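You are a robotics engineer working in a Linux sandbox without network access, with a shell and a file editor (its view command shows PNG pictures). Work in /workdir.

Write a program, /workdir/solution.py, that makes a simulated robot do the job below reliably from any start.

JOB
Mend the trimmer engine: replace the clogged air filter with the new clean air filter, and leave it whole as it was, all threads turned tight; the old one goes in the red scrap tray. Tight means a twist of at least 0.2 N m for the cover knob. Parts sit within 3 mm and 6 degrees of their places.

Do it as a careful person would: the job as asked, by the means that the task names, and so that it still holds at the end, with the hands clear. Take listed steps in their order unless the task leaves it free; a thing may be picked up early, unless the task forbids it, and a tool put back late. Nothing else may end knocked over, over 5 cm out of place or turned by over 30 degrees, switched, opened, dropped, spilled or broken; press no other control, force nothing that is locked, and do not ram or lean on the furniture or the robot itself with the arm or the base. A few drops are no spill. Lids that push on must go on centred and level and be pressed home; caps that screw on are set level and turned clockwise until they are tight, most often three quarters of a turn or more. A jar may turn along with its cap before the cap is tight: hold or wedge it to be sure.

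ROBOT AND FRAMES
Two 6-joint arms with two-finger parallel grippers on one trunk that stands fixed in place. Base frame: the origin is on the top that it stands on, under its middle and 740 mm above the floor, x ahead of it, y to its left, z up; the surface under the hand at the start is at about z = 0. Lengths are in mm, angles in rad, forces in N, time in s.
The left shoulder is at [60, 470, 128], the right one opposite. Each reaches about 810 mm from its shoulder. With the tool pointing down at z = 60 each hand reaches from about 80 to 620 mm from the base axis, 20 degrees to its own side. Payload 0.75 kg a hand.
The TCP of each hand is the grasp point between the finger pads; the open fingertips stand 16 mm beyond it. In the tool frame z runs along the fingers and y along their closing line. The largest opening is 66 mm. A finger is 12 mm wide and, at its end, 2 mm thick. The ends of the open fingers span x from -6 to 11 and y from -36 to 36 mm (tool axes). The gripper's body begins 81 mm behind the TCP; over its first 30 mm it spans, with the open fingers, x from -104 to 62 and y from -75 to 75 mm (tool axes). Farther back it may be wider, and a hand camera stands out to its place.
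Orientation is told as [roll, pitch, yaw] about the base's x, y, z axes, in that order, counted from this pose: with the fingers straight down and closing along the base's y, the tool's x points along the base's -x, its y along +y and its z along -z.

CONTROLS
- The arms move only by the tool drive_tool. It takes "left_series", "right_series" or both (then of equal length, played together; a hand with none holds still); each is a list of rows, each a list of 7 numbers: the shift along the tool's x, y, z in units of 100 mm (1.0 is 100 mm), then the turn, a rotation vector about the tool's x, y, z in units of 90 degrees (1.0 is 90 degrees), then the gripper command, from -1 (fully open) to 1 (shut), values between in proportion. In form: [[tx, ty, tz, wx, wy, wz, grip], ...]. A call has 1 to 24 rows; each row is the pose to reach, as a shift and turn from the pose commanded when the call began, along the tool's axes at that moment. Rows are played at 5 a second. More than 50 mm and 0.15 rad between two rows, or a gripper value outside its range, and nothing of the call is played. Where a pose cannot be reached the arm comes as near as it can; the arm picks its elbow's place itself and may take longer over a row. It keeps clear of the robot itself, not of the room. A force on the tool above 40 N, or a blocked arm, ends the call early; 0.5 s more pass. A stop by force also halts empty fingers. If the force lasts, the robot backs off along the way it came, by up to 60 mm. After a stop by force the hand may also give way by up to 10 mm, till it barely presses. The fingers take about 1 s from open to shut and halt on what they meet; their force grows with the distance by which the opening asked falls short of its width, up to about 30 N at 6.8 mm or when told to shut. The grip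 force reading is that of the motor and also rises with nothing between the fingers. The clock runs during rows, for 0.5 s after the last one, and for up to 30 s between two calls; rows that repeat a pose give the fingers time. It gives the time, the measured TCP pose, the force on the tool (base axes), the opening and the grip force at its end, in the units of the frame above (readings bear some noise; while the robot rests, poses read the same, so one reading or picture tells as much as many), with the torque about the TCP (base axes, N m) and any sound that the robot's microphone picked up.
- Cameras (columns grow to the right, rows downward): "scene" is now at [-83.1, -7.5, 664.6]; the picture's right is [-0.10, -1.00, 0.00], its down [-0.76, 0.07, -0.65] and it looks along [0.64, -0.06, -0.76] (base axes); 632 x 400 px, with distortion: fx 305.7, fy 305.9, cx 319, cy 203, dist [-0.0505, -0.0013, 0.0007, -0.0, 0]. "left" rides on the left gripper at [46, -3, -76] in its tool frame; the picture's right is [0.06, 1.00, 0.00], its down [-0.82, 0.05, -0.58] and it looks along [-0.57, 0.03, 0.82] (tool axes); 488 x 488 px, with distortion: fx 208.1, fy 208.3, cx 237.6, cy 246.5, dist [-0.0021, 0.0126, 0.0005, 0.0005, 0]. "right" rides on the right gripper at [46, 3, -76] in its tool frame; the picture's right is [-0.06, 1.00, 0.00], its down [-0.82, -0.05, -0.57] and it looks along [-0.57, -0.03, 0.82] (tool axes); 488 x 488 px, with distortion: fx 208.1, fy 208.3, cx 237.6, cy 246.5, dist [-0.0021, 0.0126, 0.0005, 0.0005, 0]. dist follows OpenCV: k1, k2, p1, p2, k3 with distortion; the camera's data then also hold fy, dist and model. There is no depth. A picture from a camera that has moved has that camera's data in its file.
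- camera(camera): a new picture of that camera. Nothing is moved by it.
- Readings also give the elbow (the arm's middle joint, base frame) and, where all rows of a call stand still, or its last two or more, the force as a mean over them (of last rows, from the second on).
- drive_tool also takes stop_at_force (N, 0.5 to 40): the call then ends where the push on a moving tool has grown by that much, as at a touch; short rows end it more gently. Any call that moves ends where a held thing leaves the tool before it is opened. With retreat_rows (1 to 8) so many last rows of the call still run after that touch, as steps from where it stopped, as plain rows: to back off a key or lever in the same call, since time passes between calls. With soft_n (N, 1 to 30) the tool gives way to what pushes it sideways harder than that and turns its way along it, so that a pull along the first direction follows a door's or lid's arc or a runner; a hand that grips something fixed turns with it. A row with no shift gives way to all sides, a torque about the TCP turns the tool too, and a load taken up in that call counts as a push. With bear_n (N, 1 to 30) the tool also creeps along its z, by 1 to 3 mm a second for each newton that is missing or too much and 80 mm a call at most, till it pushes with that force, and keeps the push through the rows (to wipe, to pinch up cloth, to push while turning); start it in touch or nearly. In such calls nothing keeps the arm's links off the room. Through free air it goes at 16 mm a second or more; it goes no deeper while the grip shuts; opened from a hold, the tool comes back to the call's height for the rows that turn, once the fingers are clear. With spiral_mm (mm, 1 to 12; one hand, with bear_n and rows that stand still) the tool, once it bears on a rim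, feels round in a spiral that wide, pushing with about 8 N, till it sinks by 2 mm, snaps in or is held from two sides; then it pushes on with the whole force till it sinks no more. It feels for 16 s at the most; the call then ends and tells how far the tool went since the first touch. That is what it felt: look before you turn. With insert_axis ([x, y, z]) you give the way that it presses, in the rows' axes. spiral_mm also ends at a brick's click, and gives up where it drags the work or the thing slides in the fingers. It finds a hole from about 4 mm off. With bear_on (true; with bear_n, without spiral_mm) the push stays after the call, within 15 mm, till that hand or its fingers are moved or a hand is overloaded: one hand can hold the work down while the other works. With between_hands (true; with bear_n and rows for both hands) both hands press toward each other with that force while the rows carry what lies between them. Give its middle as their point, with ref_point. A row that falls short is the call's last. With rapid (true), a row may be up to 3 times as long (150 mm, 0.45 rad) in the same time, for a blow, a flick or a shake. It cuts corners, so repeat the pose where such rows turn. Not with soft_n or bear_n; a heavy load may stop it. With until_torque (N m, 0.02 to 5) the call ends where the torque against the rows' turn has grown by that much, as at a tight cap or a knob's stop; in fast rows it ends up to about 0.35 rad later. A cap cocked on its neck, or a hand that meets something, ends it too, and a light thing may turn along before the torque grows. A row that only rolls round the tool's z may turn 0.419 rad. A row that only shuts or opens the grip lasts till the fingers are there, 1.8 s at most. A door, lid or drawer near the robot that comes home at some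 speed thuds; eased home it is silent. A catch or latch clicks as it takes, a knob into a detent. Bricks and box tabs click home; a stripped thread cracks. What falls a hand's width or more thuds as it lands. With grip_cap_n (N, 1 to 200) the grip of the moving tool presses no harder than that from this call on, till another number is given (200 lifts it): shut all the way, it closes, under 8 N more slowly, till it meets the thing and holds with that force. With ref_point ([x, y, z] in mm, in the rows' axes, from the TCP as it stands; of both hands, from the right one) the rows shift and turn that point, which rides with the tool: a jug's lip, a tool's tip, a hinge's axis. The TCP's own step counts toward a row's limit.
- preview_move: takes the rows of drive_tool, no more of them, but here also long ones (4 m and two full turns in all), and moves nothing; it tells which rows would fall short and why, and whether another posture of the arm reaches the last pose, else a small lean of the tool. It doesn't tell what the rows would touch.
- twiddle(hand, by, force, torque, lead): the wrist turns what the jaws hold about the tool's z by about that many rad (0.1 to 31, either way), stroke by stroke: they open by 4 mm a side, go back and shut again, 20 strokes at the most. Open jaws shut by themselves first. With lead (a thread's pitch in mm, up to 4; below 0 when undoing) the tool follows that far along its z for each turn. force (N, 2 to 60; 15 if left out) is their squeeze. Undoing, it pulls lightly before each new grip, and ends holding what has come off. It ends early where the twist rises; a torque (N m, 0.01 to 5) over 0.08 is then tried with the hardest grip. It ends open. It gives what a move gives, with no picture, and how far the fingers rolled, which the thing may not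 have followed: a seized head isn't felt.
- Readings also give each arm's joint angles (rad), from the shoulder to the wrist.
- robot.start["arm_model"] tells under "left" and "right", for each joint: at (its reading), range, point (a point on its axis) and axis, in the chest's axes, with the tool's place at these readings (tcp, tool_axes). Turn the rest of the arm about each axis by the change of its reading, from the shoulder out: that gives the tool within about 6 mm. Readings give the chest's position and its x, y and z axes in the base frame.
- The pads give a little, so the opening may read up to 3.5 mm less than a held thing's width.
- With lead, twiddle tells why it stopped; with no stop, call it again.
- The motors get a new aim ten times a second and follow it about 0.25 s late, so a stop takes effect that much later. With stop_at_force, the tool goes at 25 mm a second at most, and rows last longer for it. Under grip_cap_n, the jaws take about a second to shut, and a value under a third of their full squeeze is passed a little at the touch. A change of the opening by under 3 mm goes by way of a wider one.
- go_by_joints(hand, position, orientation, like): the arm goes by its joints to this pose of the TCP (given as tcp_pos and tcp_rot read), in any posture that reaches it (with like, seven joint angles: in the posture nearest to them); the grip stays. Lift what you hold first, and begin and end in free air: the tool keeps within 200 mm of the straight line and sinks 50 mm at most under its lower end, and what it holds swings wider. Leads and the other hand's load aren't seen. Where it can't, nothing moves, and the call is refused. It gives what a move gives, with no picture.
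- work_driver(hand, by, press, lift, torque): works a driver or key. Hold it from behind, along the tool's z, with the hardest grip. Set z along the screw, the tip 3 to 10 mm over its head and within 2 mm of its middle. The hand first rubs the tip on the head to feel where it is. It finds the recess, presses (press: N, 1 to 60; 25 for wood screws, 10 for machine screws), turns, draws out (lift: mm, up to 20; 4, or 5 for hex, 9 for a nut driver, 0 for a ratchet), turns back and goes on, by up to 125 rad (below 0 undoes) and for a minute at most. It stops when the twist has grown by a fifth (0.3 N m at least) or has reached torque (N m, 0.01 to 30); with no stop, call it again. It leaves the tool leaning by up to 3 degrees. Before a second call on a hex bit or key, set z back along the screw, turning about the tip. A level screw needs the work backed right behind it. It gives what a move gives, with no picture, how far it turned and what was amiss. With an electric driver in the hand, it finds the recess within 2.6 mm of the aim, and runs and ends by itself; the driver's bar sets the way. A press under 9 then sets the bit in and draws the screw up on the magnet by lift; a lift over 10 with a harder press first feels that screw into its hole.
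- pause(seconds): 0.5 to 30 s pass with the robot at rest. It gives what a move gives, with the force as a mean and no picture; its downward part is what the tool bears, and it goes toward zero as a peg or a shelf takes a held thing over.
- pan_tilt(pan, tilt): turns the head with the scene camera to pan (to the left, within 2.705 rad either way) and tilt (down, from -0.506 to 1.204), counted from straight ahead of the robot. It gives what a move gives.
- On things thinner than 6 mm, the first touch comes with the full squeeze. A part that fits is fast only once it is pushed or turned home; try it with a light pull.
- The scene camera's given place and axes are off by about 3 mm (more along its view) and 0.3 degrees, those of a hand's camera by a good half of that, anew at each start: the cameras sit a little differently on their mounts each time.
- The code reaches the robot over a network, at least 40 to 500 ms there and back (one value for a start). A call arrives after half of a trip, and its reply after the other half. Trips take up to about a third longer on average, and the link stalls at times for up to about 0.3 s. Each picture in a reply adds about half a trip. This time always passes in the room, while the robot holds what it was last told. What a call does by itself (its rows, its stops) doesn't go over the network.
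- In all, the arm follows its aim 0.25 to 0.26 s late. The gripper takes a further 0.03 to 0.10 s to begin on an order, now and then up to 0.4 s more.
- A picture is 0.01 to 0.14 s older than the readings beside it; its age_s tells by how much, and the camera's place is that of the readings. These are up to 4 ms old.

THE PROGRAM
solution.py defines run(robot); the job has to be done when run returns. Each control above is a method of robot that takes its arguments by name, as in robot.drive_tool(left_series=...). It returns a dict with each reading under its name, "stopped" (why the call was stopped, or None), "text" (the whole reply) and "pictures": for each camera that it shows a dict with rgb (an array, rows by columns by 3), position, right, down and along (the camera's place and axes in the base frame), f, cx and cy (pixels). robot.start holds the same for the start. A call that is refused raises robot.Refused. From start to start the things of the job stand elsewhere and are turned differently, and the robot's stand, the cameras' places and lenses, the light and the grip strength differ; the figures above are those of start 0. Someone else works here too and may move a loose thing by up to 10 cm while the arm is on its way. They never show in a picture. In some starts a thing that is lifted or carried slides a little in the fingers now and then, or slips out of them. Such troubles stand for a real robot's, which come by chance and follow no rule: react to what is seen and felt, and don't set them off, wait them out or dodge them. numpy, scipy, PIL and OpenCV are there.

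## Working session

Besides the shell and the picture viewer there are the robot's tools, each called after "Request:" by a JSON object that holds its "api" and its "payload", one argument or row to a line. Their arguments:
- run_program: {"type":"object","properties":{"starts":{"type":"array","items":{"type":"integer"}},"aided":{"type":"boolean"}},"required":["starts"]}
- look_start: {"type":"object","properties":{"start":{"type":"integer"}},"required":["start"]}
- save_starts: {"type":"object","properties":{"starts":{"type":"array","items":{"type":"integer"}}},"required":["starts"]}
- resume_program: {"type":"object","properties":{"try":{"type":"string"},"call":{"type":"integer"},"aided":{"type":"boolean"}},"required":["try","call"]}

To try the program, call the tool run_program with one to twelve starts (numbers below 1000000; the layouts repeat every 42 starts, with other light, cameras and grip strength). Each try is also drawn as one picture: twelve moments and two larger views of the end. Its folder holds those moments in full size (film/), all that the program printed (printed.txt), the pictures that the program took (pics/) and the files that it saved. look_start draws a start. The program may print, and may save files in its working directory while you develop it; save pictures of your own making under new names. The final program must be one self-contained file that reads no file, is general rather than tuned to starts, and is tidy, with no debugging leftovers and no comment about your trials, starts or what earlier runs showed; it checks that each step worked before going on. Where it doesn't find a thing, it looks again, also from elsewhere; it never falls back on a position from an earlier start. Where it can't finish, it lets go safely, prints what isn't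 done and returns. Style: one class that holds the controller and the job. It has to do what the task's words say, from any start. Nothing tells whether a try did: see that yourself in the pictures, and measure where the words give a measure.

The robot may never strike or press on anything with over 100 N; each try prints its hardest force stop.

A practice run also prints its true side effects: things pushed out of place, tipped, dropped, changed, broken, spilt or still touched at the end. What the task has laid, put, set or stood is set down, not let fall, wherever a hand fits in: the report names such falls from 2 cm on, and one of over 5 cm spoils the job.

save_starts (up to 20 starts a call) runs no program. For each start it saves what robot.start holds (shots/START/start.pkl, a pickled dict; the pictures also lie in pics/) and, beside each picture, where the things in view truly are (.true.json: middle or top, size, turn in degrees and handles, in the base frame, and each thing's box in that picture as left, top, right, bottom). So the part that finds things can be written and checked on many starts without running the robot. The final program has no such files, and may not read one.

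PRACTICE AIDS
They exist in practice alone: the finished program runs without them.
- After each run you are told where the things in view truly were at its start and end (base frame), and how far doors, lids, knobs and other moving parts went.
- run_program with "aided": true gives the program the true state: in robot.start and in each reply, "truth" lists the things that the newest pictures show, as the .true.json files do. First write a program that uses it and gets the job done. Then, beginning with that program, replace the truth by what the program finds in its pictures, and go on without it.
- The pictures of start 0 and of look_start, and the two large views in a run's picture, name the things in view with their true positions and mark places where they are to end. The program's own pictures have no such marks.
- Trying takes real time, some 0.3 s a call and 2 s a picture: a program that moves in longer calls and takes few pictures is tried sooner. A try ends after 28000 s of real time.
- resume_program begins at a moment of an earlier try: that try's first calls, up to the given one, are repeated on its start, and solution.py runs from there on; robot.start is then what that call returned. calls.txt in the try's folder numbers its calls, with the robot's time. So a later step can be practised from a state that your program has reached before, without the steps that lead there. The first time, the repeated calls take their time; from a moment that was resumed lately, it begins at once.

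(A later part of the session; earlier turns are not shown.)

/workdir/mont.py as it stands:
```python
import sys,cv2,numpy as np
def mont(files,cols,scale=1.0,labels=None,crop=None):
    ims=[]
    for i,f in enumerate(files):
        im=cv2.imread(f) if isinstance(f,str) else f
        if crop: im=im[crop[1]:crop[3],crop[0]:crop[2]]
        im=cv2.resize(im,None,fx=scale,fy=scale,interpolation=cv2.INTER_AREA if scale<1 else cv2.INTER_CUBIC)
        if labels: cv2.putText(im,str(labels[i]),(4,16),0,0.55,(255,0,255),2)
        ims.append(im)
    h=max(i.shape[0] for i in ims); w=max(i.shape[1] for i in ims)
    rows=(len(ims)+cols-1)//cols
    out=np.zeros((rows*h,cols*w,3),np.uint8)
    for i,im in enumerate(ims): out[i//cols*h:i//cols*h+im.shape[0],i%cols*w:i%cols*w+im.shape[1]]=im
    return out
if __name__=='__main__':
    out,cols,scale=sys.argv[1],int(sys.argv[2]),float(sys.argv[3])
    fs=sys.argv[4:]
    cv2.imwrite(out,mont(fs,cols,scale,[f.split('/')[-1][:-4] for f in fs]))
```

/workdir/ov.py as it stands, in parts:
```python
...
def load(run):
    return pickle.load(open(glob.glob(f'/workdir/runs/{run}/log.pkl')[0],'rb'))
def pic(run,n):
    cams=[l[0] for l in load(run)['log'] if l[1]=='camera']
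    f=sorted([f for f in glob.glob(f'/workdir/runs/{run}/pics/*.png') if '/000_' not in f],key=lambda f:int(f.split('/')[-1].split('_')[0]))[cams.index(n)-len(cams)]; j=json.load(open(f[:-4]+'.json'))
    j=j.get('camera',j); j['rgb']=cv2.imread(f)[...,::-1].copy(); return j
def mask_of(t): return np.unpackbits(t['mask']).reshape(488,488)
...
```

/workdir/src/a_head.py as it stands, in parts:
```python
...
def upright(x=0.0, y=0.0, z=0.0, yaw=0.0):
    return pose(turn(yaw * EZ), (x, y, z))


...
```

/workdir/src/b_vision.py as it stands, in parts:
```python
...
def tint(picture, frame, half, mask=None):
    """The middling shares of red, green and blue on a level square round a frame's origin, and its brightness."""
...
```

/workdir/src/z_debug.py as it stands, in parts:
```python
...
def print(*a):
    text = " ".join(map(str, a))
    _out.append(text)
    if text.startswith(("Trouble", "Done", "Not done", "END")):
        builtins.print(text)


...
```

```bash
cd /workdir && for s in 142 144; do echo "== $s"; tac runs/029_start$s/debug.txt | awk '/STEP turn the cover over/{c++} c==1{print} c==2{exit}' | tac | cut -c1-200 | head -22; done; echo == 148; awk '/STEP turn the cover over/{c++} c==1||c==2' runs/029_start148/debug.txt | cut -c1-220 | head -24
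```

```text
== 142
[plan cover] n=270 t=546
   -> ['left', ([-0.0, -32.0, -36.0], -90, [0.0, 0.2]), ([490.0, 150.0, 0.0], 0, [0.0, -0.0]), True] 1.0s
[reach_for left cover] n=270 t=546
    d271 t552 l to [419.  -1. 111.] err [  0.95  -0.57 -10.83] [-0.49  0.19 -0.13] F [-10.3, 16.2, -3.2] w 66.0 n 9 
    p272 engine/ sup 0.00 n 0 strain 0 [0. 0. 0.] [0. 0. 0.]
    p272 cover/table sup 0.83 n 247 strain 0 [0.2  0.65 0.04] [-0.12  0.17  0.05]
Trouble when trying to turn the cover over: the cover isn't where it was
STEP draw the hands back at n=272 t=552 cpu=155 wall=968
[draw_back ] n=272 t=552
    d274 t555 l to [408.  14. 160.] err [ 0.41  2.1  -7.14] [-0.79  0.22 -0.08] F [4.6, -7.5, -1.9] w 66.0 n 7 
STEP find the cover at n=274 t=555 cpu=155 wall=970
[search cover] n=274 t=555
    d275 t558 l to [403.  60. 200.] err [-0.5  -0.07 -4.67] [-0.12  0.6  -0.05] F [-2.3, 2.1, 0.3] w 66.0 n 9 
    p276 engine/ sup 0.91 n 45 strain 0 [-0.34 -0.15  0.  ] [-0.09  0.13  0.02]
   places [(0.76, array([451.,   2.]), array([ 0.,  0., -1.])), (0.55, array([455.,  -0.]), array([-0., -0.,  1.])), (0.55, array([433.,   1.]), array([ 0., -0., -1.])), (0.46, array([448.,  37.]), ar
[visit cover] n=276 t=558
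    d277 t562 l to [421.  38. 136.] err [ 0.15  0.05 -2.32] [0.1  0.1  0.12] F [-5.9, 6.6, -0.9] w 66.0 n 3 
    p278 engine/ sup 0.90 n 24 strain 1 [-0.07 -0.27  0.65] [-0.09 -0.04 -0.04]
   stances 0.66/192@[-0. -0.  1.] 0.69/175@[-0.  0.  1.] 0.84/238@[ 0. -0. -1.] 0.43/214@[-0.  0. -1.] 0.53/151@[-0.  1. -0.] 0.44/153@[ 0.  1. -0.] 0.49/166@[ 0.  -1.   0.1] 0.49/221@[-0. -1. -0.] 0.
   flat 0.83 0.84 0
    p278 cover/table sup 0.83 n 240 strain 0 [-0.09  0.05  0.15] [0.13 0.04 0.06]
Done search cover n274-278 7s true [  86.  262. -119.] 180 est table 6.0 180.0
== 144
[plan cover] n=312 t=574
   -> ['left', ([0.0, 39.0, -35.0], -90, [-0.0, -0.72]), ([85.0, 190.0, 63.0], 90, [0.81, -0.0]), True] 0.9s
[reach_for left cover] n=312 t=574
    d314 t585 l to [204. 221. 109.] err [ 0.62  1.22 -1.35] [ 0.18 -0.21  0.04] F [0.6, -1.8, 1.9] w 65.8 n 28 
    p315 engine/ sup 0.82 n 89 strain 1 [ 0.85 -0.18  1.09] [ 0.13 -0.23 -0.01]
    p315 cover/table sup 0.85 n 222 strain 2 [-0.83 -0.4  -0.85] [ 0.12  0.01 -0.02]
      = TE [300.0, 25.0] -92.0 T cover [240.0, 217.0, 19.0] -96.0 180 est [242.33 218.43  18.41]
    d316 t587 l to [204. 222.  61.] err [ 0.33 -0.85 -0.5 ] [ 0.17  0.1  -0.16] F [-0.9, -1.6, 3.1] w 65.8 n 3 
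    p317 engine/ sup 0.70 n 55 strain 2 [ 0.4  -0.65 -0.64] [-0.08  0.05 -0.14]
    p317 cover/table sup 0.87 n 232 strain 2 [ 0.31  0.83 -0.18] [ 0.05 -0.01 -0.09]
      = TE [300.0, 25.0] -92.0
Trouble when trying to turn the cover over: the cover isn't where it was
STEP draw the hands back at n=317 t=587 cpu=143 wall=985
[draw_back ] n=317 t=587
    d319 t590 l to [204. 222. 120.] err [-1.72 -0.05 -0.67] [-0.24  0.07  0.28] F [0.6, -0.5, -5.3] w 65.8 n 7 
STEP find the cover at n=319 t=590 cpu=143 wall=987
[search cover] n=319 t=590
    d321 t596 l to [231. 235. 200.] err [-1.33 -1.32 -2.07] [0.33 0.32 0.25] F [3.9, -6.4, 1.9] w 65.8 n 21 
    p322 engine/ sup 0.86 n 300 strain 1 [-0.18  0.11  0.1 ] [-0.18 -0.1   0.1 ]
   places [(0.78, array([242., 217.]), array([-0.,  0., -1.])), (0.73, array([245., 216.]), array([-0., -0.,  1.])), (0.63, array([235., 217.]), array([0., 0., 1.])), (0.59, array([236., 210.]), array
[visit cover] n=322 t=596
    d323 t600 l to [230. 234. 132.] err [ 0.21  1.01 -0.36] [-0.26  0.19 -0.45] F [1.0, -1.1, 2.7] w 65.8 n 3 
== 148
STEP turn the cover over at n=109 t=254 cpu=51 wall=430
[plan cover] n=109 t=254
   -> ['left', ([0.0, 39.0, -35.0], -90, [-0.0, -0.72]), ([464.0, 176.0, 63.0], -23, [-0.31, -0.75]), True] 3.6s
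[reach_for left cover] n=109 t=254
    ! 111 ['stopped in row 5 (left hand): the force on the tool passed its limit at 40 N (the readings are from after the stop); the commanded']
    d111 t269 l to [573. 222. 110.] err [-26.9    5.8  121.32] [ -0.9  -30.19  -0.36] F [-16.1, 7.7, -7.0] w 65.0 n 26 STOP
Trouble when trying to turn the cover over: the left arm was stopped on its way
STEP draw the hands back at n=111 t=269 cpu=55 wall=459
[draw_back ] n=111 t=269
    d113 t273 l to [511. 245. 291.] err [ 0.32 -0.7   1.43] [0.8  0.07 0.4 ] F [4.7, -2.5, -2.3] w 65.9 n 8 
STEP turn the cover over at n=113 t=273 cpu=55 wall=462
[plan cover] n=113 t=273
   -> ['left', ([0.0, 39.0, -35.0], -90, [-0.0, -0.72]), ([464.0, 176.0, 63.0], -23, [-0.31, -0.75]), True] 3.5s
[reach_for left cover] n=113 t=273
    ! 114 ['stopped in row 5 (left hand): the force on the tool passed its limit at 40 N (the readings are from after the stop); the commanded']
    d114 t279 l to [573. 222. 110.] err [-39.81  16.21 117.85] [ -0.05 -19.03   0.79] F [-8.4, 3.7, -5.0] w 65.9 n 7 STOP
Trouble when trying to turn the cover over: the left arm was stopped on its way
STEP draw the hands back at n=114 t=279 cpu=60 wall=482
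[draw_back ] n=114 t=279
    d116 t282 l to [533. 238. 288.] err [-0.37  0.12  8.  ] [0.6  0.09 0.33] F [-14.2, 4.4, -6.9] w 65.9 n 6 
```

```bash
cd /workdir && echo == 151; grep -E "^STEP|->|Trouble|STOP" runs/029_start151/debug.txt | sed -n '/let go/,$p' | cut -c1-170 | head -34; grep -c "STEP turn" runs/029_start151/debug.txt; echo == 153; tail -32 runs/029_start153/debug.txt | grep -E "^    d|^    !|Trouble" | cut -c1-230
```

```text
== 151
Trouble when trying to fit the clean filter: the new was let go at [-16.  28. 137.]
STEP draw the hands back at n=140 t=244 cpu=30 wall=402
STEP find the clean filter at n=142 t=247 cpu=30 wall=406
STEP turn the clean filter over at n=148 t=257 cpu=37 wall=440
   -> ['left', ([-2.0, 26.0, -24.0], 88, [0.19, -0.34]), ([470.0, 130.0, 0.0], 0, [0.0, 0.0]), True] 1.0s
    d164 t281 l to [482. 153.  13.] err [-2.18 -0.67  9.97] [ 1.24 -0.17  0.15] F [1.6, -0.9, 1.2] w 46.6 n 11 STOP
STEP turn the clean filter over at n=167 t=284 cpu=41 wall=490
   -> ['left', ([-0.0, -22.0, -21.0], -90, [0.0, 0.0]), ([490.0, 150.0, 0.0], 0, [0.0, 0.0]), True] 2.6s
    d184 t314 l to [490. 127.  10.] err [-0.05  0.46  9.93] [ 0.22 -0.31  0.11] F [-0.4, 0.7, -0.9] w 43.8 n 13 STOP
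STEP turn the clean filter over at n=187 t=316 cpu=47 wall=552
   -> ['left', ([-0.0, -22.0, -21.0], -90, [0.0, 0.0]), ([490.0, 150.0, 0.0], 0, [-0.0, -0.0]), True] 2.0s
    d202 t342 l to [507. 167.  10.] err [ 2.11 -0.79  9.94] [-0.3   0.06  0.09] F [0.9, -0.9, 2.8] w 44.3 n 12 STOP
STEP turn the clean filter over at n=205 t=344 cpu=51 wall=605
   -> ['left', ([-0.0, -22.0, -21.0], -90, [-0.0, -0.0]), ([490.0, 170.0, 0.0], 0, [0.0, 0.0]), True] 2.2s
    d219 t363 l to [510. 179.  11.] err [-0.28  1.11 10.  ] [ 0.07  0.14 -0.15] F [1.2, -0.8, -0.2] w 44.0 n 11 STOP
STEP turn the clean filter over at n=222 t=365 cpu=55 wall=643
   -> ['left', ([-0.0, -22.0, -21.0], -90, [-0.0, -0.0]), ([490.0, 170.0, 0.0], 0, [-0.0, -0.0]), True] 1.2s
    d242 t386 l to [509. 178.  11.] err [-1.9   0.6  11.02] [ 0.32 -0.2  -0.14] F [-6.6, 2.8, -1.1] w 44.1 n 14 STOP
STEP turn the clean filter over at n=245 t=388 cpu=60 wall=684
   -> ['left', ([-0.0, -22.0, -21.0], -90, [0.0, 0.0]), ([490.0, 170.0, 0.0], 0, [0.0, 0.0]), True] 1.6s
    d257 t404 l to [509. 178.   8.] err [-3.03  1.09 11.25] [ 0.61 -0.54  0.  ] F [-8.8, 5.9, -0.4] w 44.0 n 13 STOP
STEP turn the clean filter over at n=260 t=406 cpu=63 wall=715
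   -> ['left', ([-0.0, -22.0, -21.0], -90, [0.0, 0.0]), ([490.0, 150.0, 0.0], 0, [-0.0, 0.0]), True] 1.4s
    d273 t428 l to [471. 157.   9.] err [-1.01  1.31 10.21] [0.28 0.09 0.07] F [-3.6, 1.8, 0.2] w 44.3 n 12 STOP
STEP turn the clean filter over at n=276 t=430 cpu=67 wall=753
   -> ['left', ([0.0, 22.0, -21.0], -90, [-0.0, -0.0]), ([490.0, 150.0, 0.0], 0, [-0.0, 0.0]), True] 1.0s
    d292 t450 l to [499. 128.  13.] err [-1.44  1.27 11.02] [0.13 0.41 0.04] F [-8.4, 7.1, -2.1] w 44.1 n 12 STOP
STEP turn the clean filter over at n=295 t=452 cpu=71 wall=790
   -> ['left', ([0.0, 22.0, -21.0], 90, [0.0, -0.0]), ([490.0, 170.0, 0.0], 0, [0.0, -0.0]), True] 1.6s
    d318 t494 l to [513. 170.  12.] err [ 0.74 -1.32 10.87] [-0.27  0.02 -0.02] F [-0.9, 0.2, 0.3] w 44.1 n 13 STOP
STEP turn the clean filter over at n=321 t=497 cpu=76 wall=856
   -> ['left', ([0.0, 22.0, -21.0], 90, [0.0, 0.0]), ([490.0, 150.0, 0.0], 0, [-0.0, 0.0]), True] 2.0s
    d341 t518 l to [511. 150.  10.] err [ 0.12  1.59 12.38] [ 0.33 -0.44 -0.39] F [-10.2, 8.1, -2.1] w 44.4 n 12 STOP
STEP turn the clean filter over at n=344 t=520 cpu=82 wall=899
35
== 153
    d321 t645 l to [235.  46. 344.] err [-0.54  2.07  0.13] [-0.43  0.36 -0.02] F [-10.3, 10.2, -6.2] w 65.9 n 7 
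    d322 t646 l to [165. 128. 237.] err [ 66.73 -76.14  96.78] [ 42.16  45.07 -78.77] F [6.4, -7.4, 0.5] w 65.9 n 16 STOP
Trouble when trying to find the clean filter: the left arm was stopped on its way
    d324 t648 l to [217.  90. 394.] err [  8.27 -28.51 -43.44] [ 0.64 -0.72  0.93] F [11.8, -13.9, 6.9] w 65.9 n 8 STOP
    d325 t649 l to [260. 423. 310.] err [ -34.43 -360.41   37.23] [  7.    52.61 -12.3 ] F [9.7, -10.3, 3.9] w 65.9 n 26 STOP
Trouble when trying to bring the arms to rest: the left arm was stopped on its way
    d327 t651 l to [209. 103. 408.] err [  8.32 -30.57 -42.33] [ 1.11 -1.09  1.4 ] F [11.9, -13.3, 7.6] w 65.9 n 8 STOP
    d328 t652 l to [260. 423. 310.] err [ -41.89 -350.08   51.91] [  7.98  48.36 -12.11] F [2.0, -2.6, -2.1] w 65.9 n 24 STOP
Trouble when trying to bring the arms to rest: the left arm was stopped on its way
    d330 t654 l to [201. 117. 422.] err [ 11.13 -34.04 -43.02] [ 1.28 -1.14  1.6 ] F [8.2, -11.0, 5.8] w 65.9 n 8 STOP
    d331 t654 l to [260. 423. 310.] err [ -48.93 -339.15   66.88] [  9.17  43.76 -12.09] F [11.4, -13.6, 9.5] w 65.9 n 23 STOP
Trouble when trying to bring the arms to rest: the left arm was stopped on its way
    d333 t656 l to [192. 133. 437.] err [  9.8  -37.87 -44.14] [ 1.08 -0.69  1.38] F [10.7, -12.7, 11.1] w 65.9 n 8 STOP
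```

```bash
cd /workdir && python3 - <<'EOF'
from ov import *
L=load('029_start153')
for n,c,a,o in L['log']:
    if 316<=n<=326 and c=='drive_tool': print(n,o['left_joint angles'],o['left_tcp_pos'],o['left_tcp_rot'],o['stopped'],[l[:200] for l in o['text'].split('\n') if 'reach' in l or 'short' in l])
print(L['log'][0][3]['left_joint angles'],L['log'][1][3]['right_joint angles'])
for run in('029_start142','029_start144'):
    L=load(run)
    T=[t for t in L['traces'] if t.get('name')=='cover' and t.get('owner')=='table' and t['fit'][1]>.7]
    for t in T[:3]+T[-4:]:
        c=pic(run,t['n']); f=t['fit'][0]; print(run,t['n'],int(f[:3,2]@f[:3,3]>0),*tint(c,f@upright(z=-19),15,mask_of(t)))
L=load('029_start151')
for n,c,a,o in L['log']:
    if n>300 and c=='drive_tool' and o['stopped'] and 'limit' in o['stopped']: print(n,o['left_joint angles'],o['left_tcp_pos'],o['left_tcp_rot'],o['left_wrist_force'])
EOF
grep -E "^STEP turn|->|Trouble" runs/029_start151/debug.txt | grep -B2 -A3 Trouble | cut -c1-150 | tail -22; python3 -c "
import pickle;print(pickle.load(open('shots/3/start.pkl','rb'))['arm_model']['left']['range'])"
```

```text
317 [1.141, 0.541, 0.0, 0.588, 0.113, 2.051, 1.422] [237.3, 35.6, 284.0] [0.021, 0.107, 0.234] None []
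318 [0.853, 0.616, 0.0, 0.775, 1.009, 2.042, 1.435] [238.9, 35.6, 282.4] [-0.061, 0.988, 0.196] None []
320 [0.853, 0.616, 0.0, 0.777, 1.012, 2.042, 1.435] [238.6, 35.4, 282.2] [-0.061, 0.993, 0.195] None []
321 [0.845, 0.674, 0.0, 0.466, 1.152, 2.175, 1.693] [234.1, 48.0, 341.9] [-0.054, 0.997, 0.197] None []
322 [0.853, 0.656, 0.0, 0.527, 1.107, 2.192, 1.623] [231.6, 52.1, 331.3] [-0.039, 0.977, 0.166] None ['left hand out of reach, approached as far as the arm can: row 1 (row 1: joint 5 at its end (1 is at the shoulder); short by 8.0 mm and 0.07 rad)']
323 [0.855, 0.656, 0.0, 0.527, 1.105, 2.192, 1.623] [231.4, 52.3, 331.4] [-0.039, 0.977, 0.166] None []
324 [0.853, 0.597, 0.0, 0.565, 1.101, 2.192, 1.62] [224.3, 61.4, 348.0] [-0.072, 0.963, 0.139] None ['left hand out of reach, approached as far as the arm can: row 2 (row 2: joint 5 at its end (1 is at the shoulder); short by 12.0 mm and 0.0 rad)']
325 [0.86, 0.588, 0.0, 0.565, 1.049, 2.196, 1.604] [225.1, 63.0, 344.9] [-0.057, 0.916, 0.154] None ['left hand out of reach, approached as far as the arm can: row 1 (row 1: joint 5 at its end (1 is at the shoulder); short by 1.0 mm and 0.052 rad)']
326 [0.86, 0.586, 0.0, 0.565, 1.047, 2.196, 1.604] [224.9, 63.2, 345.5] [-0.061, 0.915, 0.15] None []
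STEP turn the clean filter over at n=406 t=625 cpu=97 wall=1048
   -> ['left', ([0.0, 22.0, -21.0], 90, [0.0, 0.0]), ([490.0, 150.0, 0.0], 0, [0.0, 0.0]), True] 1.6s
STEP turn the clean filter over at n=430 t=656 cpu=102 wall=1092
--
STEP turn the clean filter over at n=716 t=1112 cpu=169 wall=1753
   -> ['left', ([0.0, 22.0, -21.0], -90, [-0.0, -0.0]), ([490.0, 170.0, 0.0], 0, [-0.0, 0.0]), True] 1.8s
Trouble when trying to turn the clean filter over: the left arm was stopped on its way
STEP turn the clean filter over at n=721 t=1128 cpu=171 wall=1769
   -> ['left', ([0.0, 22.0, -21.0], -90, [-0.0, -0.0]), ([490.0, 170.0, 0.0], 0, [0.0, -0.0]), True] 1.8s
Trouble when trying to turn the clean filter over: the left arm was stopped on its way
STEP turn the clean filter over at n=724 t=1135 cpu=173 wall=1775
   -> ['left', ([0.0, 22.0, -21.0], -90, [-0.0, -0.0]), ([490.0, 150.0, 0.0], 0, [0.0, -0.0]), True] 2.1s
Trouble when trying to turn the clean filter over: the left arm was stopped on its way
STEP turn the clean filter over at n=727 t=1141 cpu=176 wall=1782
   -> ['left', ([0.0, 22.0, -21.0], 90, [0.0, -0.0]), ([490.0, 150.0, 0.0], 0, [0.0, -0.0]), True] 2.0s
STEP turn the clean filter over at n=747 t=1181 cpu=181 wall=1833
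--
   -> ['left', ([0.0, 0.0, 3.0], 0, [0.0, 0.0]), ([161.0, 49.0, 159.0], -89, [0.0, 0.0]), True] 0.1s
   -> ['left', ([0.0, 0.0, -11.0], 0, [0.0, 0.0]), ([161.0, 51.0, 175.0], -89, [0.0, 0.0]), True] 0.1s
Trouble when trying to fit the cover: the cover was let go at [ -3.  16. 122.]
   -> ['left', ([0.0, 0.0, -11.0], 0, [0.0, 0.0]), ([162.0, 50.0, 176.0], -88, [0.0, 0.0]), True] 0.1s
   -> ['left', ([0.0, 0.0, 3.0], 0, [0.0, 0.0]), ([162.0, 51.0, 195.0], -156, [0.0, 0.0]), True] 0.4s
[[-3.05433, 3.05433], [-1.81514, 1.22173], [0.0, 0.0], [0.03491, 3.10669], [-3.05433, 3.05433], [-1.8326, 2.19911], [-3.05433, 3.05433]]Traceback (most recent call last):
  File "<stdin>", line 5, in <module>
KeyError: 'right_joint angles'
```

```bash
cd /workdir && ls && wc -l src/*.py && ls runs | tail -30
```

```text
EP.pkl
EP2.pkl
EP3.pkl
EV3.pkl
V.pkl
V2.pkl
V3.pkl
V3b.pkl
V4.pkl
V5.pkl
__pycache__
an1.py
an10.py
an11.py
an12.py
an13.py
an14.py
an2.py
an3.py
an4.py
an5.py
an6.py
an7.py
an8.py
an9.py
b1.py
b2.py
ba0.py
ba1.py
ba2.py
base.py
build.sh
bun.py
ct.py
ct2.py
data0.py
data1.py
dd.py
dev.py
em.py
em2.py
em3.py
em4.py
em5.py
em6.py
em7.py
em8.py
exp1.py
exp2.py
exp3.py
exp4.py
f1.py
f2.py
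final_026.py
fing.py
fing2.py
fing3.py
k1.py
k2.py
k3.py
k4.py
k5.py
kd.py
kin.py
mc.py
mock.py
mock2.py
mock3.py
model0.py
model1.py
model2.py
mont.py
o0
o1
ov.py
par.pkl
par2.pkl
pics
poses0.pkl
res.py
runs
shots
sl.pkl
sl.py
sl2.py
sl3.py
solution.py
src
src_017
src_018
src_020
src_024
src_025
start0
sub.py
t1.py
t10.py
t2.py
t3.py
t4.py
t5.py
t6.py
t7.py
t8.py
t9.py
tab.py
tr.py
v
vent.py
vis0.py
vis1.py
vis2.py
vt.py
wall.py
wall2.py
zoom.py
zz.py
   322 src/a_head.py
   361 src/b_vision.py
   200 src/c_arm.py
  1062 src/d_job.py
     3 src/r.py
    25 src/x1.py
    59 src/x2.py
    64 src/x3.py
   135 src/z_debug.py
  2231 total
027_start136
027_start137
027_start138
027_start139
027_start140
027_start141
028_start130
028_start131
028_start132
028_start133
028_start134
028_start135
028_start136
028_start137
028_start138
028_start139
028_start140
028_start141
029_start142
029_start143
029_start144
029_start145
029_start146
029_start147
029_start148
029_start149
029_start150
029_start151
029_start152
029_start153
```

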